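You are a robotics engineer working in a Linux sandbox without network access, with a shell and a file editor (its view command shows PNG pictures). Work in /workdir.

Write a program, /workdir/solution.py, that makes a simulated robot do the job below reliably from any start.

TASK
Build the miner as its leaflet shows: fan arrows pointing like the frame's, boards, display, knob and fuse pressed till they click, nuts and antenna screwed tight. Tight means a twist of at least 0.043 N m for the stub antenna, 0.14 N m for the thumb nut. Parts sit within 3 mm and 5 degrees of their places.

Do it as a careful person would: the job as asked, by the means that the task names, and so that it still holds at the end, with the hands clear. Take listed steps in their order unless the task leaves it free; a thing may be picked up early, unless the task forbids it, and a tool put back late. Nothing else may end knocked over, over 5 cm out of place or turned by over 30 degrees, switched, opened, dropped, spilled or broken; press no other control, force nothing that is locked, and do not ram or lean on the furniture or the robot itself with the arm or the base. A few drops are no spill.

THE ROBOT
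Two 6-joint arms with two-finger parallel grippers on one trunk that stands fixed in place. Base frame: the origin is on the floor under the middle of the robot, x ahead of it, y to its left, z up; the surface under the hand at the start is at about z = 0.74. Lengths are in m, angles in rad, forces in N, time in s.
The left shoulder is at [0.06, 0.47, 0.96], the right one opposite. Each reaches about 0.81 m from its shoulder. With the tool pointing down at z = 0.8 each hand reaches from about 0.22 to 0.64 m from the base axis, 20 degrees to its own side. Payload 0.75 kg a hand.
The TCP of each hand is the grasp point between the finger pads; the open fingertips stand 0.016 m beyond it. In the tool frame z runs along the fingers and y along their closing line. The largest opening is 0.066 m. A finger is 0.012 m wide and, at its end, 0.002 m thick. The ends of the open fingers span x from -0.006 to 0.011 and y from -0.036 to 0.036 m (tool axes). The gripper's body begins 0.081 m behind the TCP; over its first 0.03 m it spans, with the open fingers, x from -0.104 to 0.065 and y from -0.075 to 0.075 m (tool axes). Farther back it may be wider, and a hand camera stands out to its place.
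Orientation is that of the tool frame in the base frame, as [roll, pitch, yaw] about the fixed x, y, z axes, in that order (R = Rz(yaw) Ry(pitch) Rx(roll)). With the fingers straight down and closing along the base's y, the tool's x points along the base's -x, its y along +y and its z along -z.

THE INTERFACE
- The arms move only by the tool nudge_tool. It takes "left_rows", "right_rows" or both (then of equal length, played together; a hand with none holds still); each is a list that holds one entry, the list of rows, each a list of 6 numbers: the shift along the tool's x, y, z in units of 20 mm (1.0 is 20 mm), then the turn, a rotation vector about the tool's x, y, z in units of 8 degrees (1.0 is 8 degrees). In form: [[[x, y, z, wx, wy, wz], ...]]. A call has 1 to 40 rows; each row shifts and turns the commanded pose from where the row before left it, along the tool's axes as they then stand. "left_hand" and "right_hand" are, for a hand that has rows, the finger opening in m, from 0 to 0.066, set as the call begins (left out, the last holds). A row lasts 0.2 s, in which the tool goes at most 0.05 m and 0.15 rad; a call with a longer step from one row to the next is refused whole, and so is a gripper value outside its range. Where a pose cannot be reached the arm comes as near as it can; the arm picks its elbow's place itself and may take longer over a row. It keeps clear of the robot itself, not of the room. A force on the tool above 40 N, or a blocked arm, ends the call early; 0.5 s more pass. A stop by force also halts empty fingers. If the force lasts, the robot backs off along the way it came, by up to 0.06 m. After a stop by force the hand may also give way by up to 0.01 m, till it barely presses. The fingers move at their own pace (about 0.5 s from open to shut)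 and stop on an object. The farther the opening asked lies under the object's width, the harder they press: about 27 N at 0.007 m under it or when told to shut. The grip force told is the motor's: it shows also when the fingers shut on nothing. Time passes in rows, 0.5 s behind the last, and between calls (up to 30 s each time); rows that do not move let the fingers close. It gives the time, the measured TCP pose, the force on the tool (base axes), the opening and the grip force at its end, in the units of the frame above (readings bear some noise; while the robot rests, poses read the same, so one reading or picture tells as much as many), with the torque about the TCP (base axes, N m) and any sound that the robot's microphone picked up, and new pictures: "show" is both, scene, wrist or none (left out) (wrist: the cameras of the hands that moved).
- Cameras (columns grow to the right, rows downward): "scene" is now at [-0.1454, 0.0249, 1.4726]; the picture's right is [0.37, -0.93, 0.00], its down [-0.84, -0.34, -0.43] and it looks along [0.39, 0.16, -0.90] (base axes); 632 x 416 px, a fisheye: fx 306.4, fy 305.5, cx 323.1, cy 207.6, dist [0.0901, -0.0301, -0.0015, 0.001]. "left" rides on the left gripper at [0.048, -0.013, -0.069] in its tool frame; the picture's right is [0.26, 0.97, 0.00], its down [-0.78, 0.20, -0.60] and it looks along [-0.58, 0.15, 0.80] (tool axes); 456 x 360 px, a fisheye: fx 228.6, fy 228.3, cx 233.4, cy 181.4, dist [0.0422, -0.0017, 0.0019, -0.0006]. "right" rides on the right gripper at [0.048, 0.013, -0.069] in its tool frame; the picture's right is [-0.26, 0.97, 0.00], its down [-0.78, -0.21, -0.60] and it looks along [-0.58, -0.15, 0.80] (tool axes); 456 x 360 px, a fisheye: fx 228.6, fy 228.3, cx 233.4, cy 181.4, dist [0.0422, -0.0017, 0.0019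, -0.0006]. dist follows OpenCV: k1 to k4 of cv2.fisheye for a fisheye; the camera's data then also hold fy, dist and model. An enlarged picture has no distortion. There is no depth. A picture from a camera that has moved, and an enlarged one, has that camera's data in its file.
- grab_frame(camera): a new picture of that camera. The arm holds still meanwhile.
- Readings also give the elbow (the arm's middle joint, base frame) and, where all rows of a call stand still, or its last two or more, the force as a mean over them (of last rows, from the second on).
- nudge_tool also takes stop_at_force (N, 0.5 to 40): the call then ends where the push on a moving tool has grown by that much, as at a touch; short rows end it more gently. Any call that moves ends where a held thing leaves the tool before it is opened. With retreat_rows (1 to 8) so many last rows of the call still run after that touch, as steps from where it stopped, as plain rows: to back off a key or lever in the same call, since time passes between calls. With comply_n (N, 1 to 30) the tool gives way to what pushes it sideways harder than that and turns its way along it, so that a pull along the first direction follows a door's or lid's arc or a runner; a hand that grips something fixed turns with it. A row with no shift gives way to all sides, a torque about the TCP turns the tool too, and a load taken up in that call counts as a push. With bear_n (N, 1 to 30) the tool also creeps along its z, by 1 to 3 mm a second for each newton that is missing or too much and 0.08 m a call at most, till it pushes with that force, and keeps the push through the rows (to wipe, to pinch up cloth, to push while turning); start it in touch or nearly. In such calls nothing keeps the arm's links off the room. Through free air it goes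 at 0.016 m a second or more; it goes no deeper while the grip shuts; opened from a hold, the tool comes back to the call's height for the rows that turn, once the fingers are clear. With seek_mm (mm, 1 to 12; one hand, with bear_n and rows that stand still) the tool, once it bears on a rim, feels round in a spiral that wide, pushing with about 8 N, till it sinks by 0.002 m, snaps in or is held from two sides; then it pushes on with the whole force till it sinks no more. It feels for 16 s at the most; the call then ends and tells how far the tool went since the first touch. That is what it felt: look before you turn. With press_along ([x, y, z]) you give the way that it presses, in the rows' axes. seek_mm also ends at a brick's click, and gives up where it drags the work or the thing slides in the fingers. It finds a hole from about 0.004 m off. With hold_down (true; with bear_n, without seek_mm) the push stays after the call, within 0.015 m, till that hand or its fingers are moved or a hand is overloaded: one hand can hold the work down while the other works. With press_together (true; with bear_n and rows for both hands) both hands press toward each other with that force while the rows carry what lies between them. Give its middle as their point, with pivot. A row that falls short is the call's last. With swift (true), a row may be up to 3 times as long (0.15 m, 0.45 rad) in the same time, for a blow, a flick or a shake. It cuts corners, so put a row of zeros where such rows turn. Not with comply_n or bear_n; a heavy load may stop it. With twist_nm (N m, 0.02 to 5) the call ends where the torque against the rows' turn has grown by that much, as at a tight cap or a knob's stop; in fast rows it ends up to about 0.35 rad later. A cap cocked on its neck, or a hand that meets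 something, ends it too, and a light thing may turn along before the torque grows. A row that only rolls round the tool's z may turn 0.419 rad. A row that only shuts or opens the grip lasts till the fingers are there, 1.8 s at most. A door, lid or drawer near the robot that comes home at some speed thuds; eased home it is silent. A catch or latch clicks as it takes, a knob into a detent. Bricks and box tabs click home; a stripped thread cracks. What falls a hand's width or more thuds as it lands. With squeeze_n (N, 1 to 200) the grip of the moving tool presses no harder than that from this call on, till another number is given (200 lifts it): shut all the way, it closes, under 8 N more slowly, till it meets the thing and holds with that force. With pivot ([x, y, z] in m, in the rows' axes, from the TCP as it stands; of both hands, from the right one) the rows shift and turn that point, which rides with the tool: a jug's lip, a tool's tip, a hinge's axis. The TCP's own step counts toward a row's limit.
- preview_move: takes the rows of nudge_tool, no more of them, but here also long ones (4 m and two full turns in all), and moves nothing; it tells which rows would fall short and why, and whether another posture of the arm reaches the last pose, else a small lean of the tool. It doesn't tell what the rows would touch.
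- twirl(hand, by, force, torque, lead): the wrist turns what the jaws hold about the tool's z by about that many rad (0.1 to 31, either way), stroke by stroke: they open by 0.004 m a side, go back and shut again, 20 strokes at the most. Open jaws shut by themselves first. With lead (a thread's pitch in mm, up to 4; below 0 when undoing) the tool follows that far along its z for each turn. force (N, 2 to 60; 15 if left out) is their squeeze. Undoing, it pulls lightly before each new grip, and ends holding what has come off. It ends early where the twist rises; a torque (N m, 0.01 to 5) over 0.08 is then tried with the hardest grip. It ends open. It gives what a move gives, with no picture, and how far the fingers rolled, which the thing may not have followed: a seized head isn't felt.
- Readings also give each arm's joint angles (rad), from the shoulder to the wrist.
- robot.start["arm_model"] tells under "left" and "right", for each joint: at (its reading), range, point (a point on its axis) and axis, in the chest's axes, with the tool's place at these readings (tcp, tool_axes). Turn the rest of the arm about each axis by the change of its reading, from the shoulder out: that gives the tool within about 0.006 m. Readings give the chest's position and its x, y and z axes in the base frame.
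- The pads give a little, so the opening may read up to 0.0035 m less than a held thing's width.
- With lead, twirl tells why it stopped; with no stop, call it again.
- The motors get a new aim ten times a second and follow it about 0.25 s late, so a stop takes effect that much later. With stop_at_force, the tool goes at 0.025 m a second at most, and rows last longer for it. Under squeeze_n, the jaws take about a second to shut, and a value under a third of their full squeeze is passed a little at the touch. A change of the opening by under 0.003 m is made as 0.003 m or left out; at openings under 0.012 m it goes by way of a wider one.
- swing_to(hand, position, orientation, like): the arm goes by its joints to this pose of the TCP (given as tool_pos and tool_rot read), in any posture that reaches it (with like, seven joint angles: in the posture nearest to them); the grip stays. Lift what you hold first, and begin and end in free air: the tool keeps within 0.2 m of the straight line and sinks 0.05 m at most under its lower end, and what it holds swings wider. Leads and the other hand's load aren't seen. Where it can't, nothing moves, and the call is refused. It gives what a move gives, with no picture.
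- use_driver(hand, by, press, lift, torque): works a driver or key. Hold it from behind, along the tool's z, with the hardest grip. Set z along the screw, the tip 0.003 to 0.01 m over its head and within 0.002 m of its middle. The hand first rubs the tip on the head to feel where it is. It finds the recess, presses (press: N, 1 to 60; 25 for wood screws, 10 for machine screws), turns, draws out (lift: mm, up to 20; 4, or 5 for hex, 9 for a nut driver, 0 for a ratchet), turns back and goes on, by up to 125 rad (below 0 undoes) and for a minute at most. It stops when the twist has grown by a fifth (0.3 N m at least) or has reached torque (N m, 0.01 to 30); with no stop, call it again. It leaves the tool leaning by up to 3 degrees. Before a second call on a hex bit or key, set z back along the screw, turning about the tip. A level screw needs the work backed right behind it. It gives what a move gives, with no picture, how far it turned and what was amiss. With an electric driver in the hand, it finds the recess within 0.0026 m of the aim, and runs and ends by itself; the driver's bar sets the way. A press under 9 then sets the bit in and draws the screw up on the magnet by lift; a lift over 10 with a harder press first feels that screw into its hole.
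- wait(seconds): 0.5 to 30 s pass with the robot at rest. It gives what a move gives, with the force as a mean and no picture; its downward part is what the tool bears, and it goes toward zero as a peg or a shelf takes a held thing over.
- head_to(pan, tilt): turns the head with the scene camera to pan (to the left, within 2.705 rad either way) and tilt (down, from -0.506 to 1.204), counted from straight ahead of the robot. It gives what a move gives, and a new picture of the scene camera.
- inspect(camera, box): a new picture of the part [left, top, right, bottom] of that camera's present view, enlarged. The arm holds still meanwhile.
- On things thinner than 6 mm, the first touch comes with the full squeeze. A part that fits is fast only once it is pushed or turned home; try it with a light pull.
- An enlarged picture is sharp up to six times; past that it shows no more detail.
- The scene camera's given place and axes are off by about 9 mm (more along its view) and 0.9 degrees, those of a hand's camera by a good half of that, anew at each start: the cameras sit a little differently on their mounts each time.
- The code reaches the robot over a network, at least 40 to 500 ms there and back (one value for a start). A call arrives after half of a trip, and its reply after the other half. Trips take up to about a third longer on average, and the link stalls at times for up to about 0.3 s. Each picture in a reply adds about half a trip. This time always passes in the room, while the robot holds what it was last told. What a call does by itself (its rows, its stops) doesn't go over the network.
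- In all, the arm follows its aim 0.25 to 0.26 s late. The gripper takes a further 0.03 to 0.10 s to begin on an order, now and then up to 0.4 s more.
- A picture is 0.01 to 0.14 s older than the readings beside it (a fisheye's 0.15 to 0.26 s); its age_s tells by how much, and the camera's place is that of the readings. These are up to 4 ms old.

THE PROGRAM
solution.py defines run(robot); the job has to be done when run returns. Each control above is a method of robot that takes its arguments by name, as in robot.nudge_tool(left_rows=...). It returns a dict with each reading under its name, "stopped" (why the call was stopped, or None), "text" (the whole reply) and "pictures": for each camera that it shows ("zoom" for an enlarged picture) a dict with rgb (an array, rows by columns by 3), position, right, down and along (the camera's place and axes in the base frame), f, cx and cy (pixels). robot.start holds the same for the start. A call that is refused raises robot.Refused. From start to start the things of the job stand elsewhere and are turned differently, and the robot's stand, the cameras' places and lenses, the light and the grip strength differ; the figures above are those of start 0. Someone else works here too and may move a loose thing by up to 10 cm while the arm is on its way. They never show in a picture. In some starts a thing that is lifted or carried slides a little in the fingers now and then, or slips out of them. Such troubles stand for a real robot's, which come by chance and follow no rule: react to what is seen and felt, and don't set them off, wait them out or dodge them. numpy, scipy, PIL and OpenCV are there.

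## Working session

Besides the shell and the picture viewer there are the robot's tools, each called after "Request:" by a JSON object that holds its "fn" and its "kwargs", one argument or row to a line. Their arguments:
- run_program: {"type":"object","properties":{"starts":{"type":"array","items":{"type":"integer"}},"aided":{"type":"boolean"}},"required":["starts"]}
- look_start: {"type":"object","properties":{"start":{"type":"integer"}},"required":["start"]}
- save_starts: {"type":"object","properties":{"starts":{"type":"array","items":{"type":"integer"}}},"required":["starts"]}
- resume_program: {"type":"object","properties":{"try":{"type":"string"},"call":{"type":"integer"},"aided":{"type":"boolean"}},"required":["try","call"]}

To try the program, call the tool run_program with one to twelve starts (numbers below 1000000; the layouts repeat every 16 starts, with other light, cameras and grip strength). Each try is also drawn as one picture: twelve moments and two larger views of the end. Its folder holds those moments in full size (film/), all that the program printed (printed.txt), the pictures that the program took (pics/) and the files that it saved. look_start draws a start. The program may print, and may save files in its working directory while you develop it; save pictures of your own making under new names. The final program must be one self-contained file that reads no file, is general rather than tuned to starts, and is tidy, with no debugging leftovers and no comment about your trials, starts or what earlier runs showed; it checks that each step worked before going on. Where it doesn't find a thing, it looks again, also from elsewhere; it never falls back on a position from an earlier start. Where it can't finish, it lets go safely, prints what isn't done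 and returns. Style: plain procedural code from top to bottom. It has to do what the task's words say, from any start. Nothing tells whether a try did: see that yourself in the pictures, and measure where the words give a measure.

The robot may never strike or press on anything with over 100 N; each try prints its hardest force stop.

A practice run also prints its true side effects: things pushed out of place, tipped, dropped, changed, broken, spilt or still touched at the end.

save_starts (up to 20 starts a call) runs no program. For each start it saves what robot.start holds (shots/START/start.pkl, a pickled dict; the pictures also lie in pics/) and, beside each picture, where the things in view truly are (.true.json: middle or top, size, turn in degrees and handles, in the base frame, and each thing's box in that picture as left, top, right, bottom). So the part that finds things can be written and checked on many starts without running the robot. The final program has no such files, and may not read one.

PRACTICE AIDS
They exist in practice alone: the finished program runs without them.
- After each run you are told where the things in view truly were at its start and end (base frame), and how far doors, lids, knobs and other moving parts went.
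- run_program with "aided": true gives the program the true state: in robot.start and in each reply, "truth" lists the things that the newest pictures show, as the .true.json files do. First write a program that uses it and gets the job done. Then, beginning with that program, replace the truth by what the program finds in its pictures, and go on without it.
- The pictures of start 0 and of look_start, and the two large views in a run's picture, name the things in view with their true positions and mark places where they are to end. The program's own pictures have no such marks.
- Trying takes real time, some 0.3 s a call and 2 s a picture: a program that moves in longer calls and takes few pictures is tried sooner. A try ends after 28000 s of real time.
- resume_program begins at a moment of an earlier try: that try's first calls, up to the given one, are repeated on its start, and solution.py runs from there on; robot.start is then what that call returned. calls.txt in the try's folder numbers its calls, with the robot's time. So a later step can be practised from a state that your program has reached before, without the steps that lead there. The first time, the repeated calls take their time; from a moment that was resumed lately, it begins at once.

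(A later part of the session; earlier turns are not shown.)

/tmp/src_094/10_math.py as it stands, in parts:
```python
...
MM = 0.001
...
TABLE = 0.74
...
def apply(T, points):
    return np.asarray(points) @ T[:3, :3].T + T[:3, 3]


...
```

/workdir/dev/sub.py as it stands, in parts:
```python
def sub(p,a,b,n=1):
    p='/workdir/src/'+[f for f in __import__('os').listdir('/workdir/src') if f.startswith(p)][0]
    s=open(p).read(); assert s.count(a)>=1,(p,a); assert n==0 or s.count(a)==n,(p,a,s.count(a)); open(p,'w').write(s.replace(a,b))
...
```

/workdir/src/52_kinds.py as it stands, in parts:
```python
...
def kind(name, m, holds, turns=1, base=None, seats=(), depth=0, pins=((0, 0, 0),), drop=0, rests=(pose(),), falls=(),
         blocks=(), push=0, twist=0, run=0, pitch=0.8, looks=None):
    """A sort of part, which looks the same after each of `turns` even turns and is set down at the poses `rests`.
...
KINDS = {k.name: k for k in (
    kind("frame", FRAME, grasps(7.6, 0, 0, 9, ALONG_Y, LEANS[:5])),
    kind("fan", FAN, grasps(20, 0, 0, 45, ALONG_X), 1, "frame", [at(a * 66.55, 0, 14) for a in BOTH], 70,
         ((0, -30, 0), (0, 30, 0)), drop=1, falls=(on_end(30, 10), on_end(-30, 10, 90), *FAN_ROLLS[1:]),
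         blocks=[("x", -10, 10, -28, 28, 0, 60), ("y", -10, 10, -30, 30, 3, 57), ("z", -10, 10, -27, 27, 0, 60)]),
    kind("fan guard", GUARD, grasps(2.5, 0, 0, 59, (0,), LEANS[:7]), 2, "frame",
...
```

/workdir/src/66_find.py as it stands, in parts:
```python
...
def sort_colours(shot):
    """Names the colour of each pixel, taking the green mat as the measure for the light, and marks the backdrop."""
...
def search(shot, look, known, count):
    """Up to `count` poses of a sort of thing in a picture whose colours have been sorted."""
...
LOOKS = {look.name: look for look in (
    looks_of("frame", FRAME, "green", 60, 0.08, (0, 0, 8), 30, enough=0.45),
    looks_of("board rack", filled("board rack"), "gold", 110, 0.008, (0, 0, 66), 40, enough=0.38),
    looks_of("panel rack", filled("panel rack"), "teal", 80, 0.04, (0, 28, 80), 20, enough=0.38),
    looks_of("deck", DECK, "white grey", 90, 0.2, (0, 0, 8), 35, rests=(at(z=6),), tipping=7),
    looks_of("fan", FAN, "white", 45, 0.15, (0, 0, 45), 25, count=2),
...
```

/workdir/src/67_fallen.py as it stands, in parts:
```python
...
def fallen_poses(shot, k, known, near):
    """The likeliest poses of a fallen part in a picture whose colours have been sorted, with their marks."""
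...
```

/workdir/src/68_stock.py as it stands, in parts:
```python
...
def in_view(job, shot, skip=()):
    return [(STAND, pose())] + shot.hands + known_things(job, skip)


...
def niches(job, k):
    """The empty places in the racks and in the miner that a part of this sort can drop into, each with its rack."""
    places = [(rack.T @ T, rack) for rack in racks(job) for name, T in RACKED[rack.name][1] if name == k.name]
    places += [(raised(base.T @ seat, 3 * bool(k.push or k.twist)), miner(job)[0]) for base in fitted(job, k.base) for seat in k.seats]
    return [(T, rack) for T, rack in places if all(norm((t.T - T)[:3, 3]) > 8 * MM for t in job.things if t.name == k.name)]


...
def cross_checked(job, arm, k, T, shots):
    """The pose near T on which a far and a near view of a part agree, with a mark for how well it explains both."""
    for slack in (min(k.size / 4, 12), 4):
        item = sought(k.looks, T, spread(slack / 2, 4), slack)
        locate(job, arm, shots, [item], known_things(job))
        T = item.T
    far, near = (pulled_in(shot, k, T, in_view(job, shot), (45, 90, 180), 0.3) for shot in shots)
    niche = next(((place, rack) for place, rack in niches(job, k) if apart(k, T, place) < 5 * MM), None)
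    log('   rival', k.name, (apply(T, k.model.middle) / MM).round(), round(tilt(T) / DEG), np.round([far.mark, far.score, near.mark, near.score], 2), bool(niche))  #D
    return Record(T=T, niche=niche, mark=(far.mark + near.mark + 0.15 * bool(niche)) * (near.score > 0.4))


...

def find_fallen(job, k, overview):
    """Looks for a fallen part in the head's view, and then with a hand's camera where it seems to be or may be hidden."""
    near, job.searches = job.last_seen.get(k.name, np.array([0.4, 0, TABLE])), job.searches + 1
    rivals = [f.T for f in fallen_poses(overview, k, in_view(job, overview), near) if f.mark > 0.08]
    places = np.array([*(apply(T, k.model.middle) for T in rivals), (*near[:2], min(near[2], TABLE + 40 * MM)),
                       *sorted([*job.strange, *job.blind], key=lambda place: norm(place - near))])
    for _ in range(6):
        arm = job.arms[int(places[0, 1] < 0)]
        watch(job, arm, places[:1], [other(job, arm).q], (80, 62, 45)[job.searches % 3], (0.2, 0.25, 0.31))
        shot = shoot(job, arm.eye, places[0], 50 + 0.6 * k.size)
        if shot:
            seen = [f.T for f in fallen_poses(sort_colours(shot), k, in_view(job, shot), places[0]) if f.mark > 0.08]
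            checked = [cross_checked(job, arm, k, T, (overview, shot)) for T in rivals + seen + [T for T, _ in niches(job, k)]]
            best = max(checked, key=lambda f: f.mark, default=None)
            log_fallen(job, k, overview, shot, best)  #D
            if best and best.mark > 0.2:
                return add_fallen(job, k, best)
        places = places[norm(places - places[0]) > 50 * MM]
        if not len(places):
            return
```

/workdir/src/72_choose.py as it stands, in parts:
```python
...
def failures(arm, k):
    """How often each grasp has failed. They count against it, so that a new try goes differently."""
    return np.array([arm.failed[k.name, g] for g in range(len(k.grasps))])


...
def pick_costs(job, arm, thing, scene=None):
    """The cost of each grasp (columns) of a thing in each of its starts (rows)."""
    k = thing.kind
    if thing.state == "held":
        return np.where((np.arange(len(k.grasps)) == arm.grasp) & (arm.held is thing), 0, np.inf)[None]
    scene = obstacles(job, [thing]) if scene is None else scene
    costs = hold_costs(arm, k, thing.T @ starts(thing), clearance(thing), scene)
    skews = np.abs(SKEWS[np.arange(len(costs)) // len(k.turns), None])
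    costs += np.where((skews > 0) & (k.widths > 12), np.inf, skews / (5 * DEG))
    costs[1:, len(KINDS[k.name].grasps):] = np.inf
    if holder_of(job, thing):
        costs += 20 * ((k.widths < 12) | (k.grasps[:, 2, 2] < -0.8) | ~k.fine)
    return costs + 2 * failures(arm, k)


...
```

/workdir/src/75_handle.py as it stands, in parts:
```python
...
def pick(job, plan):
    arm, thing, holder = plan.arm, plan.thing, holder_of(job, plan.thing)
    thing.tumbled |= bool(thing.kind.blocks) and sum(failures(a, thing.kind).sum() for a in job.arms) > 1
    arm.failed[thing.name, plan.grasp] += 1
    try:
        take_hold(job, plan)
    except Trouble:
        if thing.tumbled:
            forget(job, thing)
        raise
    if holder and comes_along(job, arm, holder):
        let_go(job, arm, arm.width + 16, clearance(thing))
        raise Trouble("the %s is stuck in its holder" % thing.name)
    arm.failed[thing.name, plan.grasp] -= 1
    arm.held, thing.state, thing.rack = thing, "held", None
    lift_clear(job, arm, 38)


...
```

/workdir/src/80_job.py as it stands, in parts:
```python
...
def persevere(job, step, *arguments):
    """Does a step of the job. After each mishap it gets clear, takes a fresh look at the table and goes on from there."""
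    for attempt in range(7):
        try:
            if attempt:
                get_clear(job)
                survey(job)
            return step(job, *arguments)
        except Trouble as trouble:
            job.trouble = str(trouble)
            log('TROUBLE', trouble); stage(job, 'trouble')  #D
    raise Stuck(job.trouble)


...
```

```bash
cd /workdir && cat dev/hooks.py | head -120; cat dev/t_inj.py
```

```text
# ======== development aids (not part of the final program)
import pickle, time, os, sys
np.set_printoptions(precision=2, suppress=True, linewidth=220)
LOG = open('log.txt', 'w', buffering=1); T_REAL = time.time(); NPIC = [0]
def log(*a): print(f'[{time.time()-T_REAL:4.0f}]', *a, file=LOG)
def mmdeg(s): return np.r_[s[:3] / MM, s[3:] / DEG].round(2)
def called(job, control, arguments, reply):
    job.calls = getattr(job, 'calls', 0) + 1; job.reply = reply
    extra = [l for l in reply['text'].split('\n') if l and not l.startswith(("stops so far", "clock", 'left_', 'right_', 'chest', 'head', 'left joints', 'right joints'))]
    if 'left the' in (reply['stopped'] or ''): log('  HAND at', [(a.name, tool(a)[:3, 3].round(3), round(a.opening, 1), a.held and a.held.name, a.held and a.held.T[:3, 3].round(3)) for a in job.arms if a.name in reply['stopped']])
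    if (reply['stopped'] or extra) and control not in ('inspect', 'head_to'): log('  call', job.calls, control, reply['stopped'], ' | '.join(e for e in extra if e[-25:] not in (reply['stopped'] or ''))[:300])
def checkpoint(job, name):
    d = {k: v for k, v in vars(job).items() if k not in ('robot', 'reply')}
    pickle.dump(d, open(f'cp_{name}.pkl', 'wb')); log('checkpoint', name, 'call', job.calls)
def restore(robot, path):
    job = Record(**pickle.load(open(path, 'rb'))); job.robot = robot; take_readings(job, robot.start); return job
def gam(im, g=0.65): return (255 * (im / 255.) ** g).astype(np.uint8)
def overlay(shot, items, k=2, others=()):
    im = cv2.resize(gam(shot.rgb), None, fx=k, fy=k, interpolation=cv2.INTER_CUBIC)
    for n, (m, T) in enumerate(items):
        e = edge_samples(m, T, shot, [x for j, x in enumerate(items) if j != n] + list(others), 700)
        for u, v in (e.uv + 0.5) * k - 0.5: cv2.circle(im, (int(round(u * 16)), int(round(v * 16))), 9, [(255, 0, 255), (0, 255, 255), (255, 0, 0), (0, 80, 255)][n % 4], -1, cv2.LINE_AA, 4)
    return im
def show(name, shot, items=(), others=()):
    if shot is None: return
    NPIC[0] += 1; cv2.imwrite(f'o{NPIC[0]:03d}_{name}.jpg', overlay(shot, items, 1.5, others)[..., ::-1])
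def keep(name, shot, **kw):
    if shot is None: return
    NPIC[0] += 1
    pickle.dump(dict(picture=dict(rgb=shot.rgb, f=shot.f, cx=shot.centre[0], cy=shot.centre[1]), T=shot.T, eye=shot.eye.name, **kw), open(f's{NPIC[0]:03d}_{name}.pkl', 'wb'))
TRACE=[]
def trace(job, arm, *a):
    TRACE.append((arm.name, arm.q.copy(), arm.aim.copy(), *a))
def dump_trace(): pickle.dump(TRACE, open('trace.pkl','wb'))
def true_things(job, layout=0):
    tr=pickle.load(open('/workdir/dev/truth.pkl','rb'))[layout]
    out=[(t['name'],pose((*t['centre'][:2],t['foot_top_z'][0]),rz(t['yaw']*DEG))) for t in tr]
    A=landmark(job,0)@inv(out[0][1])
    return [(n,A@T) for n,T in out]
def log_locate(job, shots, items, terms, around):
    if shots and shots[0].size[0] > 1000: return
    for j, it in enumerate(items):
        log('    locate', j, mmdeg(it.step), ' '.join(f'{s.eye.name[0]}:{t.found.score:.2f}/{t.found.count}/w{t.weight:.1f}' for s, t in zip(shots, terms[j::len(items)])))
    ims=[]
    for k, s in enumerate(shots):
        ims.append(overlay(s, [(t.item.model, t.found.T) for t in terms[k*len(items):(k+1)*len(items)]], 632 / s.size[0], list(around) + hands(job)))
    NPIC[0] += 1; cv2.imwrite(f'o{NPIC[0]:03d}_c{job.calls}.jpg', np.hstack(ims)[..., ::-1])
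    pickle.dump(dict(shots=[dict(picture=dict(rgb=s.rgb, f=s.f, cx=s.centre[0], cy=s.centre[1]), T=s.T, eye=s.eye.name) for s in shots],
        items=[(NAME_OF.get(len(i.model.corners)), i.T, i.step) for i in items], around=[(NAME_OF.get(len(m.corners)), T) for m, T in around], hands=[(a.side, a.opening, tool(a)) for a in job.arms]), open(f's{NPIC[0]:03d}.pkl', 'wb'))
NAME_OF={len(k.model.corners):k.name for k in KINDS.values()}
def stage(job, name, work=None):
    job.work = work; checkpoint(job, f'{job.calls:04d}_{name}')
def restore(robot, path):
    job = Record(**pickle.load(open(glob.glob('/workdir/runs/'+path)[0], 'rb'))); job.robot = robot; take_readings(job, robot.start)
    job.last_seen = getattr(job, 'last_seen', {}); job.searches = getattr(job, 'searches', 0); job.threads = getattr(job, 'threads', {})
    for a in job.arms: a.tries = getattr(a, 'tries', 0)
    for t in job.things:
        if t.kind and not (t.tumbled and hasattr(t.kind, 'extra')): t.kind = KINDS[t.name]; t.model = t.kind.model
    return job
import glob
def guarded(f):
    def run(robot):
        try: f(robot)
        except Exception:
            import traceback; t = traceback.format_exc().split('\n'); log('ERROR', ' < '.join(l.strip().split(', ',1)[1] for l in t[::-1] if l.startswith('  File')), '::', t[-2]); print(t[-2])
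    return run
def log_survey(job, shot):
    log('  survey lacking', [n for n in LOOKS if lacking(job, n)], 'scenery', len(job.scenery), 'strange', len(job.strange), 'blind', len(job.blind))
    NPIC[0] += 1; im = overlay(shot, known_things(job), 1)
    for m, T in job.scenery:
        for a, b in zip(pixels(shot, apply(T, m.starts)), pixels(shot, apply(T, m.ends))): cv2.line(im, tuple(map(int, a)), tuple(map(int, b)), (255, 255, 0), 2)
    for p in pixels(shot, job.blind): cv2.circle(im, tuple(map(int, p)), 3, (255, 255, 255), -1)
    cv2.imwrite(f'o{NPIC[0]:03d}_survey.jpg', (im[130:880, 200:2200] if shot.size[0] > 1000 else im)[..., ::-1])
    cv2.imwrite(f'p{NPIC[0]:03d}.jpg', shot.rgb[..., ::-1], [cv2.IMWRITE_JPEG_QUALITY, 97]); pickle.dump(dict(f=shot.f, cx=shot.centre[0], cy=shot.centre[1], T=shot.T), open(f'p{NPIC[0]:03d}.pkl', 'wb'))
def log_fallen(job, k, overview, shot, best):
    NPIC[0] += 1; ims = []
    for s in (overview, shot):
        im = overlay(s, [(k.looks, best.T)] if best else [], 1, in_view(job, s))
        if s is overview:
            u, v = pixels(s, apply(best.T, k.model.middle) if best else on_level(shot, shot.size / 2, TABLE)[0]); h = int(50 + k.size * 1.2)
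            im = cv2.getRectSubPix(im, (2 * h, 2 * h), (float(u), float(v)))
        ims.append(cv2.resize(im, (500, 500)))
    cv2.imwrite(f'o{NPIC[0]:03d}_fallen.jpg', np.hstack(ims)[..., ::-1])
    pickle.dump(dict(picture=dict(rgb=shot.rgb, f=shot.f, cx=shot.centre[0], cy=shot.centre[1]), T=shot.T, hands=[(a.side, a.opening, tool(a)) for a in job.arms]), open(f'f{NPIC[0]:03d}.pkl', 'wb'))
INJ = Record(rng=np.random.default_rng(int(os.getcwd().split('start')[-1]) + 1000 * int(os.getcwd().split('/')[-1][:3])), arm=None, done=[])
START = int(os.getcwd().split('start')[-1])
NAMES = ['fan', 'fan guard', 'hash board', 'bus bar'] if START in (16, 21, 27, 19, 22, 25) else ['deck', 'thumb nut', 'control board', 'display', 'knob', 'antenna', 'fuse']
ODDS = {'frame': 0, 'fan': 0.6, 'fan guard': 0.7, 'hash board': 0.5, 'bus bar': 0.6, 'side panel': 0.2, 'deck': 0.3, 'thumb nut': 0.6}
def screw(job, work): work.arm.held = None
_play, _shut_on = play, shut_on
def shut_on(job, arm, k, g, T, way):
    _shut_on(job, arm, k, g, T, way); INJ.arm = None
    if k.name not in INJ.done and INJ.rng.uniform() < ODDS.get(k.name, 0.7):
        INJ.count, INJ.arm = int(INJ.rng.integers(5, 26)), arm
def play(job, arm, aims, rest=1, opening=None, **options):
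    if arm is INJ.arm and arm.held and len(aims):
        if len(aims) > INJ.count + 1:
            n, INJ.arm = INJ.count, None; INJ.done.append(arm.held.name)
            _play(job, arm, aims[:n + 1], rest=0)
            _play(job, arm, aims[n + 1:n + 2], rest=2, opening=arm.width + 6)
            log('INJECT', arm.held.name, (tool(arm) @ arm.grip)[:3, 3].round(3).tolist(), 'in frame', [((inv(f.T) @ tool(arm) @ arm.grip)[:3, 3] / MM).round() for f in fitted(job, 'frame')])
            reply = _play(job, arm, [], rest=4, opening=0); lose_aim(arm)
            return reply
        INJ.count = max(INJ.count - len(aims), 0)
    return _play(job, arm, aims, rest, opening, **options)

def run(robot):
    job = new_job(robot)
    persevere(job, get_ready)
    persevere(job, set_up_frame)
    for k in list(KINDS.values())[1:]:
        try:
            if fitted(job, k.base) and k.name in NAMES: persevere(job, fit_all, k)
        except (Stuck, robot.Refused) as reason:
            log('STUCK', reason); withdraw(job)
    withdraw(job)
    print(INJ.done, 'undone', ["%s (%d)" % (k.name, len(free_seats(job, k))) for k in KINDS.values() if free_seats(job, k) and k.name in NAMES])
run = guarded(run)
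```

```bash
cd /workdir && cat dev/sh.py; python3 dev/sh.py 095_start21 'o070*,o071*,o072*,o073*' 400
```

```text
"""sh.py RUN patterns cols height: montage of a run's overlays (kept under 1600 px wide)"""
import sys,glob,cv2,numpy as np
run=sorted(glob.glob(f'/workdir/runs/{sys.argv[1]}*'))[-1] if not sys.argv[1].startswith('/') else sys.argv[1]
fs=[f for p in sys.argv[2].split(',') for f in sorted(glob.glob(f'{run}/{p}*.jpg')+glob.glob(f'{run}/{p}*.png'))]
h=int(sys.argv[3]); rows=[[]]
for f in fs:
    im=cv2.imread(f); im=cv2.resize(im,(int(im.shape[1]*h/im.shape[0]),h),interpolation=cv2.INTER_AREA); cv2.putText(im,f.split('/')[-1][:-4],(3,14),0,0.45,(0,255,255),1)
    if sum(i.shape[1] for i in rows[-1])+im.shape[1]>1600 and rows[-1]: rows.append([])
    rows[-1].append(im)
rows=[np.hstack(r) for r in rows]; w=max(r.shape[1] for r in rows)
cv2.imwrite('/workdir/dev/m.jpg',np.vstack([np.pad(r,((0,0),(0,w-r.shape[1]),(0,0))) for r in rows]))
```

View /workdir/dev/m.jpg

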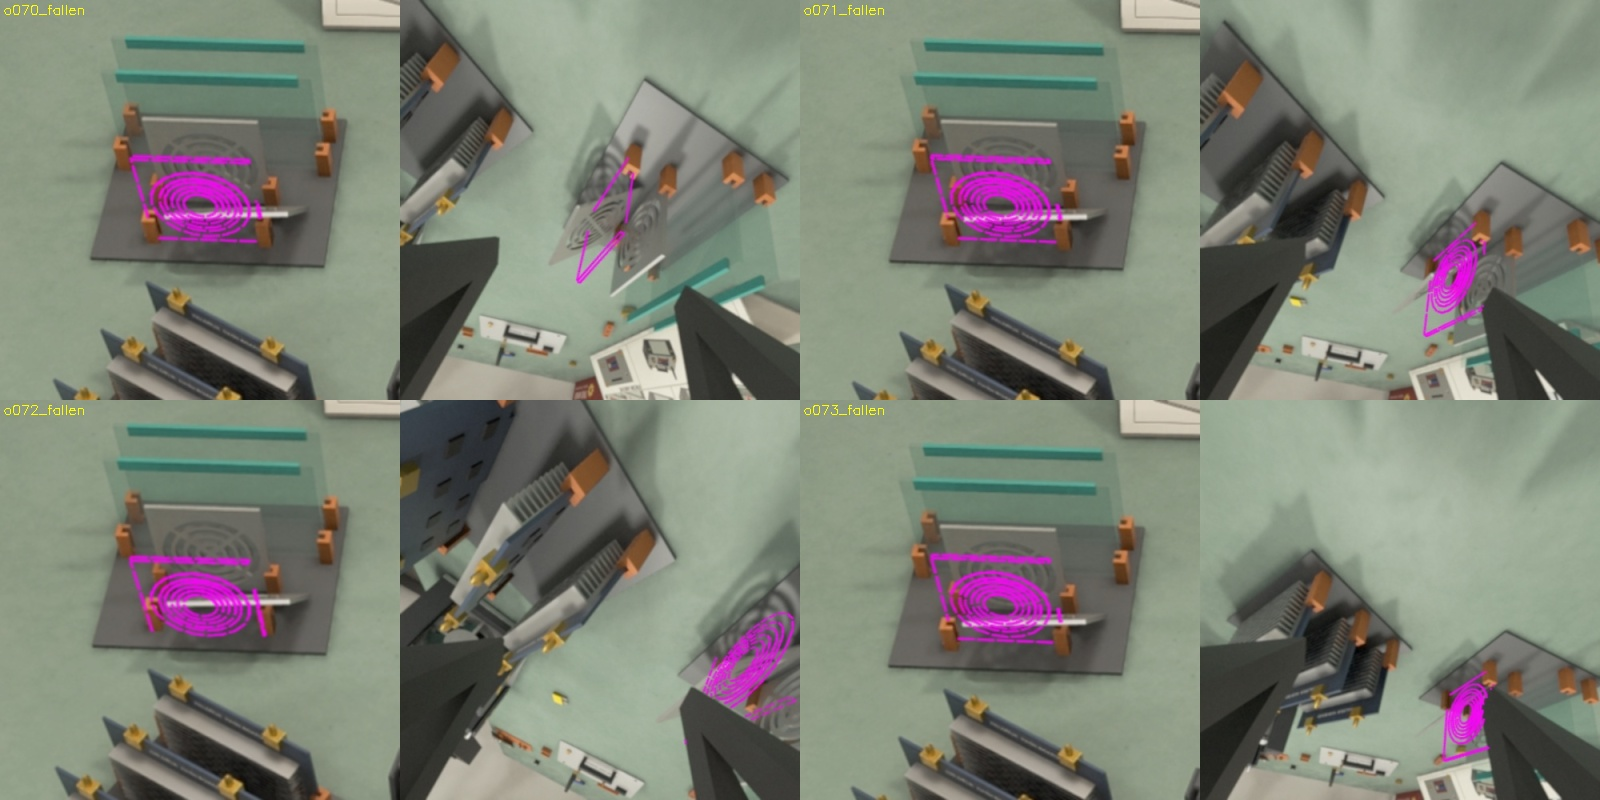

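```bash
cd /workdir && cat dev/sub.py dev/env.py; grep -v "call \|HAND at" runs/095_start18/log.txt | grep "INJ\|TROUBLE\|FOUND\|PLAN\|STUCK\|checkpoint" | cut -c1-170 | sed -n 1,70p
```

```text
def sub(p,a,b,n=1):
    p='/workdir/src/'+[f for f in __import__('os').listdir('/workdir/src') if f.startswith(p)][0]
    s=open(p).read(); assert s.count(a)>=1,(p,a); assert n==0 or s.count(a)==n,(p,a,s.count(a)); open(p,'w').write(s.replace(a,b))
def cut(p,a,b,new):
    p='/workdir/src/'+[f for f in __import__('os').listdir('/workdir/src') if f.startswith(p)][0]
    s=open(p).read(); i=s.index(a); j=s.index(b,i+1) if b else len(s); open(p,'w').write(s[:i]+new+s[j:])
import sys,glob,pickle,time,numpy as np,cv2
exec(''.join(l for f in sorted(glob.glob('/workdir/src/*.py')) for l in open(f) if not l.rstrip().endswith('#D')))
np.set_printoptions(precision=2, suppress=True, linewidth=200)
def mmdeg(s): return np.r_[s[:3] / MM, s[3:] / DEG].round(2)
def load(p): return pickle.load(open(glob.glob('/workdir/runs/'+p)[0],'rb'))
def old_panorama(L, F=1500.):
    d=glob.glob(f'/workdir/runs/00[67]_start{L}')[0]; ps=[pickle.load(open(d+f'/t{i}.pkl','rb'))['pictures']['zoom'] for i in range(8)]
    lo=np.min([(-p['cx']*F/p['f'],-p['cy']*F/p['f']) for p in ps],0); hi=np.max([((631-p['cx'])*F/p['f'],(631-p['cy'])*F/p['f']) for p in ps],0)
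    size=(hi-lo).astype(int); out=np.zeros((size[1],size[0],3),np.uint8)
    for p in ps:
        s=F/p['f']; M=np.array([[s,0,-p['cx']*s-lo[0]],[0,s,-p['cy']*s-lo[1]]])
        cv2.warpAffine(p['rgb'],M,tuple(map(int,size)),out,cv2.INTER_LINEAR,cv2.BORDER_TRANSPARENT)
    return make_shot(dict(rgb=out,f=F,cx=-lo[0],cy=-lo[1]),camera_pose(ps[0])),ps
def J(p):
    job=Record(**load(p))
    for t in job.things:
        if t.kind: t.kind=KINDS[t.name]; t.model=t.kind.model
    for a in job.arms: a.tries=getattr(a,'tries',0)
    return job
[ 157] PLAN set_down frame right {'grasp': np.int64(0)} cost 1.7 [ 0.41 -0.04] [array([0.32, 0.02, 0.74])]
[ 214] PLAN fit_part deck right {'grasp': np.int64(12)} cost 0.3 [ 0.54 -0.35] []
[ 257] PLAN set_down thumb nut right {'grasp': np.int64(4)} cost 7.3 [0.5 0. ] [array([ 0.45, -0.06,  0.74])]
[ 268] INJECT thumb nut [0.496, -0.006, 0.808] in frame [array([164., -70.,  68.])]
[ 268] TROUBLE the thumb nut has slipped from the right hand
[ 293]   FOUND thumb nut [550. -26. 746.] up [ 0.  0. -1.] snapped True False 1.11
[ 296] PLAN set_down thumb nut right {'grasp': np.int64(24)} cost 43.9 [ 0.55 -0.03] [array([ 0.48, -0.03,  0.75])]
[ 333] PLAN set_down thumb nut right {'grasp': np.int64(12)} cost 41.1 [ 0.48 -0.03] [array([ 0.43, -0.09,  0.75])]
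[ 362] PLAN set_down thumb nut right {'grasp': np.int64(11)} cost 40.0 [ 0.43 -0.09] [array([ 0.28, -0.21,  0.75])]
[ 388] PLAN set_down thumb nut right {'grasp': np.int64(15)} cost 19.4 [ 0.27 -0.21] [array([ 0.48, -0.43,  0.75])]
[ 414] PLAN set_down thumb nut right {'grasp': np.int64(9)} cost 11.6 [ 0.47 -0.43] [array([ 0.48, -0.45,  0.74])]
[ 422] TROUBLE the thumb nut has slipped from the right hand
[ 455]   FOUND thumb nut [ 505. -426.  746.] up [ 0.  0. -1.] snapped True False 1.11
[ 460] PLAN set_down thumb nut right {'grasp': np.int64(15)} cost 20.2 [ 0.5  -0.43] [array([ 0.45, -0.46,  0.75])]
[ 486] PLAN set_down thumb nut right {'grasp': np.int64(9)} cost 11.6 [ 0.45 -0.46] [array([ 0.48, -0.45,  0.74])]
[ 504] PLAN fit_part thumb nut right {'grasp': np.int64(0)} cost 0.1 [ 0.47 -0.45] []
[ 508] TROUBLE the thumb nut has slipped from the right hand
[ 531]   FOUND thumb nut [ 456. -438.  750.] up [1. 0. 0.] snapped True False 1.17
[ 532] PLAN set_down thumb nut right {'grasp': np.int64(10)} cost 12.8 [ 0.46 -0.44] [array([ 0.48, -0.45,  0.74])]
[ 542] TROUBLE the thumb nut has slipped from the right hand
[ 564]   FOUND thumb nut [ 429. -435.  746.] up [ 0.  0. -1.] snapped True False 1.19
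[ 566] PLAN set_down thumb nut right {'grasp': np.int64(15)} cost 18.9 [ 0.43 -0.43] [array([ 0.5 , -0.43,  0.75])]
[ 591] PLAN set_down thumb nut right {'grasp': np.int64(9)} cost 11.6 [ 0.5  -0.43] [array([ 0.5 , -0.42,  0.74])]
[ 606] PLAN fit_part thumb nut right {'grasp': np.int64(0)} cost 0.1 [ 0.5  -0.42] []
[ 644] PLAN set_down control board right {'grasp': np.int64(2)} cost 0.7 [ 0.37 -0.25] [array([ 0.4 , -0.09,  0.74])]
[ 666] PLAN set_down thumb nut right {'grasp': np.int64(0)} cost 12.6 [ 0.39 -0.24] [array([0.26, 0.  , 0.83])]
[ 674] TROUBLE the thumb nut has slipped from the right hand
[ 698]   FOUND thumb nut [ 359. -113.  746.] up [0. 0. 1.] snapped True False 1.51
[ 702] PLAN set_down thumb nut left {'grasp': np.int64(3)} cost 8.9 [ 0.36 -0.11] [array([0.33, 0.3 , 0.74])]
[ 723] PLAN fit_part thumb nut left {'grasp': np.int64(0)} cost 0.1 [0.32 0.3 ] []
[ 775] PLAN fit_part control board right {'grasp': np.int64(0)} cost 0.0 [ 0.4  -0.09] []
[ 812] PLAN fit_part display right {'grasp': np.int64(13)} cost 2.1 [ 0.46 -0.18] []
[ 846] PLAN fit_part knob right {'grasp': np.int64(0)} cost 0.1 [ 0.39 -0.44] []
[ 859] INJECT knob [0.397, -0.42, 0.781] in frame [array([ -57., -450.,   41.])]
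[ 859] TROUBLE the knob has slipped from the right hand
[ 880]   FOUND knob [ 396. -421.  747.] up [0. 0. 1.] snapped True False 0.74
[ 881] PLAN fit_part knob right {'grasp': np.int64(0)} cost 0.1 [ 0.4  -0.42] []
[ 920] PLAN fit_part antenna right {'grasp': np.int64(0)} cost 0.1 [ 0.36 -0.38] []
[ 930] INJECT antenna [0.363, -0.37, 0.816] in frame [array([ -71., -392.,   76.])]
[ 930] TROUBLE the antenna has slipped from the right hand
[ 966] PLAN fit_part antenna right {'grasp': np.int64(0)} cost 0.1 [ 0.36 -0.37] []
[1014] PLAN fit_part fuse right {'grasp': np.int64(30)} cost 8.5 [ 0.42 -0.18] []
```

```bash
cd /workdir && sed -n 1,200p src/66_find.py
```

```text
# ---------------------------------------------------------------- finding things anywhere in a picture

PALETTE = {"mat": (105, 125, 100), "black": (40, 41, 40), "grey": (85, 88, 80), "white": (190, 190, 172),
           "green": (34, 80, 48), "teal": (35, 85, 71), "blue": (35, 60, 115), "gold": (144, 109, 38),
           "yellow": (226, 192, 24), "orange": (170, 90, 43), "red": (126, 50, 45)}
SHADES = list(PALETTE)
ALIKE = np.eye(len(SHADES))
for pair in (("black", "grey"), ("grey", "white"), ("green", "teal"), ("green", "black"), ("blue", "black"),
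             ("gold", "yellow"), ("gold", "orange"), ("gold", "white"), ("red", "white")):
    ALIKE[SHADES.index(pair[0]), SHADES.index(pair[1])] = 0.6 if "grey" in pair or "yellow" in pair else 0.3
ALIKE = np.maximum(ALIKE, ALIKE.T)


def chroma(rgb):
    light = np.log(np.asarray(rgb, np.float32) + 4)
    return light[..., ::2] - light[..., 1:2]


def shades(rgb):
    """The number of the palette's colour that each colour is nearest to."""
    c = chroma(rgb)
    off = np.stack([((c - chroma(colour)) ** 2).sum(-1) for colour in PALETTE.values()], axis=-1)
    off[..., 0] *= 1.6
    off[..., [1, 3]] = np.inf
    nearest, light = off.argmin(-1), rgb.max(-1)
    neutral = (nearest == 2) | ((nearest == 0) & ((light < 42) | (light > 185)))
    return np.where(neutral, 1 + (light > 58) + (light > 122), nearest).astype(np.uint8)


def brush(shot, mm):
    return np.ones((int(mm / shot.grain) | 1,) * 2, np.uint8)


def sort_colours(shot):
    """Names the colour of each pixel, taking the green mat as the measure for the light, and marks the backdrop."""
    rgb = cv2.GaussianBlur(shot.rgb.astype(np.float32), (0, 0), 0.9)
    uv = np.argwhere(np.ones(shot.size // 6)) * 6
    x, y, _ = on_level(shot, uv, TABLE).T
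    table = rgb[tuple(uv[(x > 0.25) & (x < 0.62) & (np.abs(y) < 0.62)].T[::-1])]
    if len(table) > 100:
        greenness = -chroma(table).sum(1)
        rgb *= MAT / np.median(table[greenness >= np.percentile(greenness, 55)], axis=0).clip(10)
    shot.balanced = rgb
    shot.shades = np.vstack([shades(rows) for rows in np.array_split(rgb, 24)])
    shot.grain = grain(shot, on_level(shot, shot.size / 2, TABLE)[0])
    pale = np.isin(shot.shades, [SHADES.index("white"), SHADES.index("red")]).astype(np.uint8)
    cv2.drawContours(pale, cv2.findContours(pale, cv2.RETR_EXTERNAL, cv2.CHAIN_APPROX_SIMPLE)[0], -1, 1, -1)
    shot.backdrop = cv2.dilate(cv2.erode(pale, brush(shot, 120), borderValue=0), brush(shot, 128)) > 0
    return shot


def cover(shot, scene, wanted=None):
    """A mask of what a scene covers, or of its solids that may show in one of the `wanted` shades."""
    mask = np.zeros(shot.size[::-1], np.uint8)
    for m, T in scene:
        for s in m.solids:
            points = np.vstack([np.linspace(s.starts, s.ends, 12).reshape(-1, 3)] if m is STAND else [s.corners])
            points = apply(T, points)[apply(inv(shot.T) @ T, points)[:, 2] > 0.02]
            if len(points) and (wanted is None or (not s.clear and ALIKE[shades(s.colour), wanted].max() > 0.5)):
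                cv2.fillConvexPoly(mask, cv2.convexHull(np.round(np.clip(pixels(shot, points), -2e4, 2e4)).astype(np.int32)), 1)
    return cv2.dilate(mask, brush(shot, 6)) > 0


def pixel_grid(shot, m, T, count, margin=0.0):
    corners = pixels(shot, apply(T, m.outline + margin * MM * np.sign(m.outline - m.middle) * (1, 1, 0)))
    low, high = np.clip(corners.min(0), 0, shot.size - 1), np.clip(corners.max(0), 0, shot.size - 1)
    step = max(1, int(np.sqrt(np.prod(high - low) / count)))
    return np.mgrid[int(low[0]):int(high[0]) + 1:step, int(low[1]):int(high[1]) + 1:step].reshape(2, -1).T


def likeness(shot, m, T, known):
    """How well the colours fit a thing, how much of it is in sight, and how much of its surroundings is mat."""
    uv = pixel_grid(shot, m, T, 5000, 10)
    _, colour, owner = cast([(m, T), *known], shot, uv.astype(float))
    seen, own = shot.shades[uv[:, 1], uv[:, 0]], owner == 0
    expected = shades(colour[own])
    agree = [ALIKE[s, seen[own][expected == s]].mean() for s in np.unique(expected)]
    weights = np.sqrt([np.sum(expected == s) for s in np.unique(expected)])
    whole = np.sum(cast([(m, T)], shot, uv.astype(float))[2] == 0)
    return (weights @ agree / (weights.sum() + 1e-9), own.sum() / (whole + 1e-9),
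            (np.sum(seen[owner < 0] == 0) + 10) / (np.sum(owner < 0) + 10))


def fits_better(shot, m, first, second, known):
    """Whether the second of two poses fits better in those pixels where they would look different."""
    uv = pixel_grid(shot, m, first, 12000)
    (_, a, own_a), (_, b, own_b) = (cast([(m, T), *known], shot, uv.astype(float)) for T in (first, second))
    change = tones(b) - tones(a)
    differ = (norm(change) > 0.15) & (own_a <= 0) & (own_b <= 0)
    if differ.sum() < 4:
        return False
    seen, change = shot.tones[uv[differ, 1], uv[differ, 0]], change[differ]
    return np.sum((seen - seen.mean(0)) * (change - change.mean(0))) > 0


def seeds(shot, look, known):
    """Pixels about which there is much of a thing's colour that no known thing accounts for."""
    wanted = [SHADES.index(name) for name in look.shades]
    mask = np.isin(shot.shades, wanted) & ~cover(shot, known, wanted) & ~shot.backdrop
    k = max(1, int(look.patch / shot.grain / 8))
    small = cv2.resize(np.dstack([mask, shot.shades == 0]).astype(np.float32), None, fx=1 / k, fy=1 / k, interpolation=cv2.INTER_AREA)
    width = look.patch / shot.grain / k
    density = cv2.GaussianBlur(small[..., 0], (0, 0), 0.4 * width)
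    mat = cv2.GaussianBlur(small[..., 1], (0, 0), width + 6 / shot.grain / k)
    peaks = np.argwhere((density >= cv2.dilate(density, np.ones((int(width) | 1,) * 2))) & (density > look.least) & (mat > 0.03))
    peaks = peaks[np.argsort(-(np.minimum(density, 3 * look.least) * mat)[tuple(peaks.T)])]
    uv = (peaks[:, ::-1] + 0.5) * k - 0.5
    x, y, _ = on_level(shot, uv, TABLE + look.anchor[2] * MM).T
    return uv[(x > 0.15) & (x < 0.82) & (np.abs(y) < 0.66)][:6 + 2 * look.count]


def looseness(look):
    return spread((8, 8, 1 + look.tipping / 2), (0.5 + look.tipping, 0.5 + look.tipping, 8))


def slid(shot, look, T, reach, known):
    """The best pose, with its score, that a thing gets by sliding up to `reach` millimetres at its height."""
    small = coarse(shot, T[:3, 3], look.size / 45)
    for score, found in slide(look.model, T, small, int(reach / grain(small, T[:3, 3])) + 2, known):
        ray = found[:3, 3] - shot.T[:3, 3]
        return score, shifted(found, ray * (T[2, 3] - found[2, 3]) / ray[2])
    return 0.0, T


def judged(shot, look, prior, known):
    """The pose near `prior` that fits the picture's edges, with a mark for edges, colours and surroundings."""
    found = Record(T=prior)
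    for pixel in (look.size / 45, look.size / 45, look.size / 90, 0.3, 0.3):
        found = snap(look.model, found.T, coarse(shot, prior[:3, 3], pixel), prior, looseness(look), 4, known, count=400)
    ray, sunk = found.T[:3, 3] - shot.T[:3, 3], TABLE - apply(found.T, look.model.corners)[:, 2].min()
    found.T = shifted(found.T, ray * max(sunk, 0) / ray[2])
    found.colours, found.in_sight, found.on_mat = likeness(shot, look.model, found.T, known)
    found.mark = np.sqrt(found.score * found.colours) * min(found.in_sight / 0.3, 0.75 + found.in_sight / 4, found.on_mat / 0.25)
    return found


def best_pose(shot, look, uv, known):
    """The pose of a thing that best explains the picture about a pixel."""
    place, tries = on_level(shot, uv, TABLE + look.anchor[2] * MM)[0], []
    for rest in look.rests:
        for yaw in np.arange(0, look.sweep, 15) * DEG:
            T = pose((*place[:2], TABLE), rz(yaw)) @ at(*-np.array(look.anchor) * (1, 1, 0)) @ rest
            tries.append((*slid(shot, look, T, look.reach, known), rest))
    small = coarse(shot, place, look.size / 45)
    tries = [(snap(look.model, T, small, T, looseness(look), 6, known, count=300).score, T, rest)
             for _, T, rest in sorted(tries, key=lambda t: -t[0])[:8]]
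    found, rest = max(((judged(shot, look, T, known), rest) for _, T, rest in sorted(tries, key=lambda t: -t[0])[:3]),
                      key=lambda t: t[0].mark)
    if look.sweep == 360 and found.mark > 0.35:
        half_turn = inv(rest) @ at(R=rz(np.pi)) @ rest
        turned = judged(shot, look, slid(shot, look, found.T @ half_turn, 10, known)[1], known)
        close = abs(turned.mark - found.mark) < 0.1
        if fits_better(shot, look.model, found.T, turned.T, known) if close else turned.mark > found.mark:
            return turned
    return found


def search(shot, look, known, count):
    """Up to `count` poses of a sort of thing in a picture whose colours have been sorted."""
    poses = []
    for found in sorted((best_pose(shot, look, uv, known) for uv in seeds(shot, look, known)), key=lambda f: -f.mark):
        if found.mark > 0.3: log('   seen', look.name, mmdeg(gap(pose(), found.T))[:3], round(heading(found.T) / DEG), round(tilt(found.T) / DEG), np.round([found.mark, found.score, found.colours, found.in_sight, found.on_mat], 2))  #D
        inside = distances(apply(found.T, look.model.middle), known + [(look.model, T) for T in poses]) < -1 * MM
        if found.mark > look.enough and len(poses) < count and not inside:
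            poses.append(found.T)
    return poses


RACKED = {"board rack": (BOARD_RACK, [("hash board", at(0, y + 0.7, 5, rx(2.8 * DEG))) for y in (-36, 0, 36)]),
          "panel rack": (PANEL_RACK, [("fan guard", at(0, y, 5)) for y in (-42, -14)] + [("side panel", at(0, y, 5)) for y in (14, 42)])}


def filled(name):
    rack, parts = RACKED[name]
    return model(rack.solids + [s for part, T in parts for s in placed(KINDS[part].model, T)])


def looks_of(name, m, names, patch, least, anchor, reach, sweep=360, rests=None, tipping=0, count=1, enough=0.55):
    """How to find a thing: patches of the shades `names`, `patch` millimetres wide, lie within `reach` of its point `anchor`."""
    rests = rests or (KINDS[name].rests if name in KINDS else (pose(),))
    return Record(name=name, model=m, shades=names.split(), patch=patch, least=least, anchor=anchor, reach=reach, sweep=sweep,
                  rests=rests, tipping=tipping, count=count, enough=enough, size=norm(m.high - m.low) / MM)


LOOKS = {look.name: look for look in (
    looks_of("frame", FRAME, "green", 60, 0.08, (0, 0, 8), 30, enough=0.45),
    looks_of("board rack", filled("board rack"), "gold", 110, 0.008, (0, 0, 66), 40, enough=0.38),
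    looks_of("panel rack", filled("panel rack"), "teal", 80, 0.04, (0, 28, 80), 20, enough=0.38),
    looks_of("deck", DECK, "white grey", 90, 0.2, (0, 0, 8), 35, rests=(at(z=6),), tipping=7),
    looks_of("fan", FAN, "white", 45, 0.15, (0, 0, 45), 25, count=2),
    looks_of("control board", CONTROL, "red", 40, 0.15, (0, 0, 5), 14, rests=(at(z=3),), tipping=10),
    looks_of("holder", HOLDER, "orange", 70, 0.3, (0, 0, 4), 25, enough=0.6),
    looks_of("deck cradle", DECK_CRADLE, "orange", 70, 0.15, (0, 0, 3), 40, 180),
    looks_of("control cradle", CONTROL_CRADLE, "orange", 30, 0.2, (0, 0, 5), 14, 180),
    looks_of("bus bar", BAR, "orange", 30, 0.12, (0, 0, 6), 20, 180, count=2),
    looks_of("display", DISPLAY, "blue", 24, 0.06, (0, 0, 7), 10),
    looks_of("thumb nut", NUT, "gold", 18, 0.15, (0, 0, 9), 9, 1, count=2),
    looks_of("fuse", FUSE, "yellow gold", 14, 0.1, (0, 0, 8), 14, rests=(FUSE_FLAT, at(z=6), at(z=3.5, R=rx(20 * DEG)))),
    looks_of("antenna", ANTENNA, "black grey", 24, 0.15, (0, 0, 28), 22, 1),
    looks_of("knob", KNOB, "black grey white", 14, 0.2, (0, 0, 6), 12, 1, enough=0.62))}
```

```bash
cd /workdir && cat > /tmp/e1.py <<'EOF'
exec(open('/workdir/dev/sub.py').read())
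sub('75','''    thing.tumbled |= bool(thing.kind.blocks) and sum(failures(a, thing.kind).sum() for a in job.arms) > 1
''','''    if thing.kind.blocks and sum(failures(a, thing.kind).sum() for a in job.arms) > 1:
        thing.tumbled = True
''')
sub('72','''    costs[1:, len(KINDS[k.name].grasps):] = np.inf
''','''    if len(k.turns) <= 2 or abs(thing.T[2, 2]) < 0.99:
        costs[1:, len(KINDS[k.name].grasps):] = np.inf
''')
sub('68','''    return Record(T=T, niche=niche, mark=(far.mark + near.mark + 0.15 * bool(niche)) * (near.score > 0.4))''',
'''    sunk = max(TABLE - 2 * MM - apply(T, k.dots)[:, 2].min(), 0) / (4 * MM)
    return Record(T=T, niche=niche, mark=(far.mark + near.mark + 0.15 * bool(niche)) * (near.score > 0.4) / (1 + sunk ** 2))''')
sub('68','''    rivals = [f.T for f in fallen_poses(overview, k, in_view(job, overview), near) if f.mark > 0.08]
''','''    rivals = likely_poses(job, k, overview, near)
''')
sub('68','''            seen = [f.T for f in fallen_poses(sort_colours(shot), k, in_view(job, shot), places[0]) if f.mark > 0.08]
            checked = [cross_checked(job, arm, k, T, (overview, shot)) for T in rivals + seen + [T for T, _ in niches(job, k)]]
''','''            seen = likely_poses(job, k, sort_colours(shot), places[0]) + [T for T, _ in niches(job, k)]
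            checked = [cross_checked(job, arm, k, T, (overview, shot)) for T in rivals + seen]
''')
sub('68','''def find_fallen(job, k, overview):''','''def likely_poses(job, k, shot, near):
    """The poses that a picture suggests for a fallen part, which may well have landed as it stood."""
    known = in_view(job, shot)
    upright = search(shot, LOOKS[k.name], known, 1) if k.name in LOOKS else []
    return upright + [f.T for f in fallen_poses(shot, k, known, near) if f.mark > 0.08]


def find_fallen(job, k, overview):''')
sub('80','for attempt in range(7):','for attempt in range(12):')
EOF
python3 /tmp/e1.py; awk '{t=substr($0,2,4)+0} t>=930 && t<=968' runs/095_start18/log.txt | grep -v "call \|HAND at" | cut -c1-160 | head -30; echo; awk '{t=substr($0,2,4)+0} t>=425 && t<=480' runs/095_start16/log.txt | grep -v "call \|HAND at" | cut -c1-160 | tail -32
```

```text
[ 930] INJECT antenna [0.363, -0.37, 0.816] in frame [array([ -71., -392.,   76.])]
[ 930] TROUBLE the antenna has slipped from the right hand
[ 939]   group board rack [-0.52 -0.01  0.26  0.03  0.06  0.01] 0.7084331081286693
[ 939]   group panel rack [-0.61 -0.04  0.14  0.04 -0.11  0.02] 0.7447084735538964
[ 939]   group frame [0.42 0.23 0.09 0.14 0.03 0.19] 0.7007128300516934
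[ 940]   survey lacking ['antenna'] scenery 4 strange 1 blind 102
[ 944]   watch [-0.2  -0.34  0.92] 0.19999999999979984 2.4326075257098516
[ 947]    rival antenna [ 362. -372.  767.] 0 [0.16 0.87 0.   0.85] False
[ 948]    rival antenna [ 362. -372.  767.] 0 [0.16 0.88 0.   0.86] False
[ 948]    rival antenna [ 371. -381.  754.] 99 [0.08 0.58 0.   0.11] False
[ 948]    rival antenna [253.  31. 861.] 0 [0.   0.23 0.   0.  ] True
[ 948]   watch [-0.2  -0.34  0.92] 0.19999999999979984 2.3653280738838327
[ 949]    rival antenna [ 366. -377.  760.] 0 [0.16 0.88 0.   0.  ] False
[ 950]    rival antenna [ 361. -373.  768.] 1 [0.16 0.88 0.   0.  ] False
[ 950]    rival antenna [ 372. -381.  754.] 99 [0.08 0.58 0.   0.  ] False
[ 950]    rival antenna [253.  31. 861.] 0 [0.   0.23 0.   0.  ] True
[ 950]   watch [-0.3  -0.25  0.92] 0.19999999999979984 2.1900510358432856
[ 951]    rival antenna [ 366. -377.  760.] 0 [0.16 0.88 0.   0.  ] False
[ 952]    rival antenna [ 361. -373.  768.] 1 [0.16 0.88 0.   0.  ] False
[ 952]    rival antenna [ 372. -381.  754.] 99 [0.08 0.58 0.   0.  ] False
[ 952]    rival antenna [253.  31. 861.] 0 [0.   0.23 0.   0.  ] True
[ 952]   watch [-0.3  -0.25  0.92] 0.19999999999979984 2.19026001368875
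[ 953]    rival antenna [ 366. -377.  760.] 0 [0.16 0.88 0.   0.  ] False
[ 954]    rival antenna [ 361. -373.  768.] 1 [0.16 0.88 0.   0.  ] False
[ 954]    rival antenna [ 372. -381.  754.] 99 [0.08 0.58 0.   0.  ] False
[ 954]    rival antenna [253.  31. 861.] 0 [0.   0.23 0.   0.  ] True
[ 954]   watch [-0.37 -0.13  0.92] 0.19999999999979984 2.2037227096541936
[ 955]    rival antenna [ 366. -377.  760.] 0 [0.16 0.88 0.   0.  ] False
[ 955]    rival antenna [ 361. -373.  768.] 1 [0.16 0.88 0.   0.  ] False
[ 955]    rival antenna [ 372. -381.  754.] 99 [0.08 0.58 0.   0.  ] False

[ 439]   watch [-0.05  0.25  0.97] 0.1999999999997999 2.492200750443172
[ 459]    rival fan guard [369. 281. 755.] 86 [0.45 0.84 0.97 0.88] False
[ 460]    rival fan guard [362. 280. 756.] 94 [0.34 0.78 0.77 0.79] False
[ 460]    rival fan guard [366. 278. 757.] 71 [0.28 0.76 0.69 0.71] False
[ 461]    rival fan guard [365. 283. 756.] 110 [0.3  0.75 0.68 0.72] False
[ 462]    rival fan guard [366. 277. 753.] 87 [0.27 0.76 0.53 0.67] False
[ 463]    rival fan guard [413. 283. 782.] 3 [0.   0.21 0.   0.24] False
[ 463]    rival fan guard [253. 116. 785.] 3 [0.01 0.6  0.   0.  ] False
[ 463]    rival fan guard [253. -36. 785.] 3 [0.   0.77 0.   0.  ] False
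[ 463]   FOUND fan guard [369. 281. 755.] up [-0.34  0.94  0.06] snapped False False 1.41
[ 465]   pinches knob Counter({np.float64(15.8): 8})
[ 466]   pinches fan guard Counter({np.float64(65.0): 9})
[ 467] PLAN hand_over fan guard left {'grasp': np.int64(16), 'next_grasp': np.int64(0), 'room': np.float64(0.02057155444836771)} cost 9.3 [0.33 0.28] [array([0.
[ 471]     locate 0 [ 0.21 -0.16 -0.36  0.05  1.14 -0.22] l:0.89/600/w1.0
[ 471]     locate 0 [-0.   -0.   -0.    0.    0.01 -0.  ] l:0.89/600/w1.0
[ 471]     arrive 0 -0.5 0.7
[ 472]     descend 0 3.0 0.4 14
[ 472]     descend 1 2.9 0.7 23
[ 473]     descend 2 2.8 1.0 31
[ 477]   gripped fan guard 28.2 of 65.0 27.1 [-2.85 -2.82 -0.08  0.18 -0.53  0.04]
[ 478] ERROR line 1674, in forget < line 2530, in pick < line 2976, in carry_out < line 3093, in fit_all < line 3113, in persevere < line 3259, in run < line 32
```

```bash
cd /workdir && cat > /tmp/e2.py <<'EOF'
exec(open('/workdir/dev/sub.py').read())
sub('68','''    return Record(T=T, niche=niche, mark=(far.mark + near.mark + 0.15 * bool(niche)) * (near.score > 0.4) / (1 + sunk ** 2))''',
'''    credit = 0.15 * (bool(niche) or min(far.score, near.score) > 0.75)
    return Record(T=T, niche=niche, mark=(far.mark + near.mark + credit) * (near.score > 0.4) / (1 + sunk ** 2))''')
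EOF
python3 /tmp/e2.py; cat > /tmp/t8.py <<'EOF'
exec(open('/workdir/dev/env.py').read())
import os
print([os.path.basename(f) for f in sorted(glob.glob('/workdir/runs/095_start18/cp_*'))])
EOF
python3 /tmp/t8.py; cat /tmp/t7.py | head -40
```

```text
['cp_0078_ready.pkl', 'cp_0120_frame.pkl', 'cp_0133_hover.pkl', 'cp_0152_deck.pkl', 'cp_0173_trouble.pkl', 'cp_0202_thumbnut.pkl', 'cp_0233_thumbnut.pkl', 'cp_0262_thumbnut.pkl', 'cp_0287_thumbnut.pkl', 'cp_0310_trouble.pkl', 'cp_0340_thumbnut.pkl', 'cp_0368_thumbnut.pkl', 'cp_0376_trouble.pkl', 'cp_0405_trouble.pkl', 'cp_0436_thumbnut.pkl', 'cp_0464_thumbnut.pkl', 'cp_0476_hover.pkl', 'cp_0494_thumbnut.pkl', 'cp_0522_thumbnut.pkl', 'cp_0542_trouble.pkl', 'cp_0580_thumbnut.pkl', 'cp_0592_hover.pkl', 'cp_0647_thumbnut.pkl', 'cp_0660_hover.pkl', 'cp_0678_controlboard.pkl', 'cp_0692_hover.pkl', 'cp_0712_display.pkl', 'cp_0727_trouble.pkl', 'cp_0753_hover.pkl', 'cp_0776_knob.pkl', 'cp_0789_trouble.pkl', 'cp_0833_hover.pkl', 'cp_0847_antenna.pkl', 'cp_0869_hover.pkl', 'cp_0890_fuse.pkl']
import sys
sys.argv=['x']
exec(open('/workdir/dev/fallplan.py').read())
def watch(*a,**k): pass
for i in (6,25,18,0):
    job,pan,k,near=case(i); job.searches=0; job.last_seen={k.name:near}; LINES.clear()
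    def shoot(job,eye,p,margin):
        u,v=pixels(pan,p); h=int(margin/pan.grain); u,v=int(u)-h,int(v)-h
        s=make_shot(dict(rgb=pan.rgb[v:v+2*h,u:u+2*h].copy(),f=pan.f,cx=pan.centre[0]-u,cy=pan.centre[1]-v),pan.T); s.eye,s.hands=job.head,hands(job); return s
    t0=time.time(); map_the_rest(job,pan); find_fallen(job,k,pan); print(i,round(time.time()-t0),'\n'.join(l for l in LINES if 'rival' in l or 'FOUND' in l))
```

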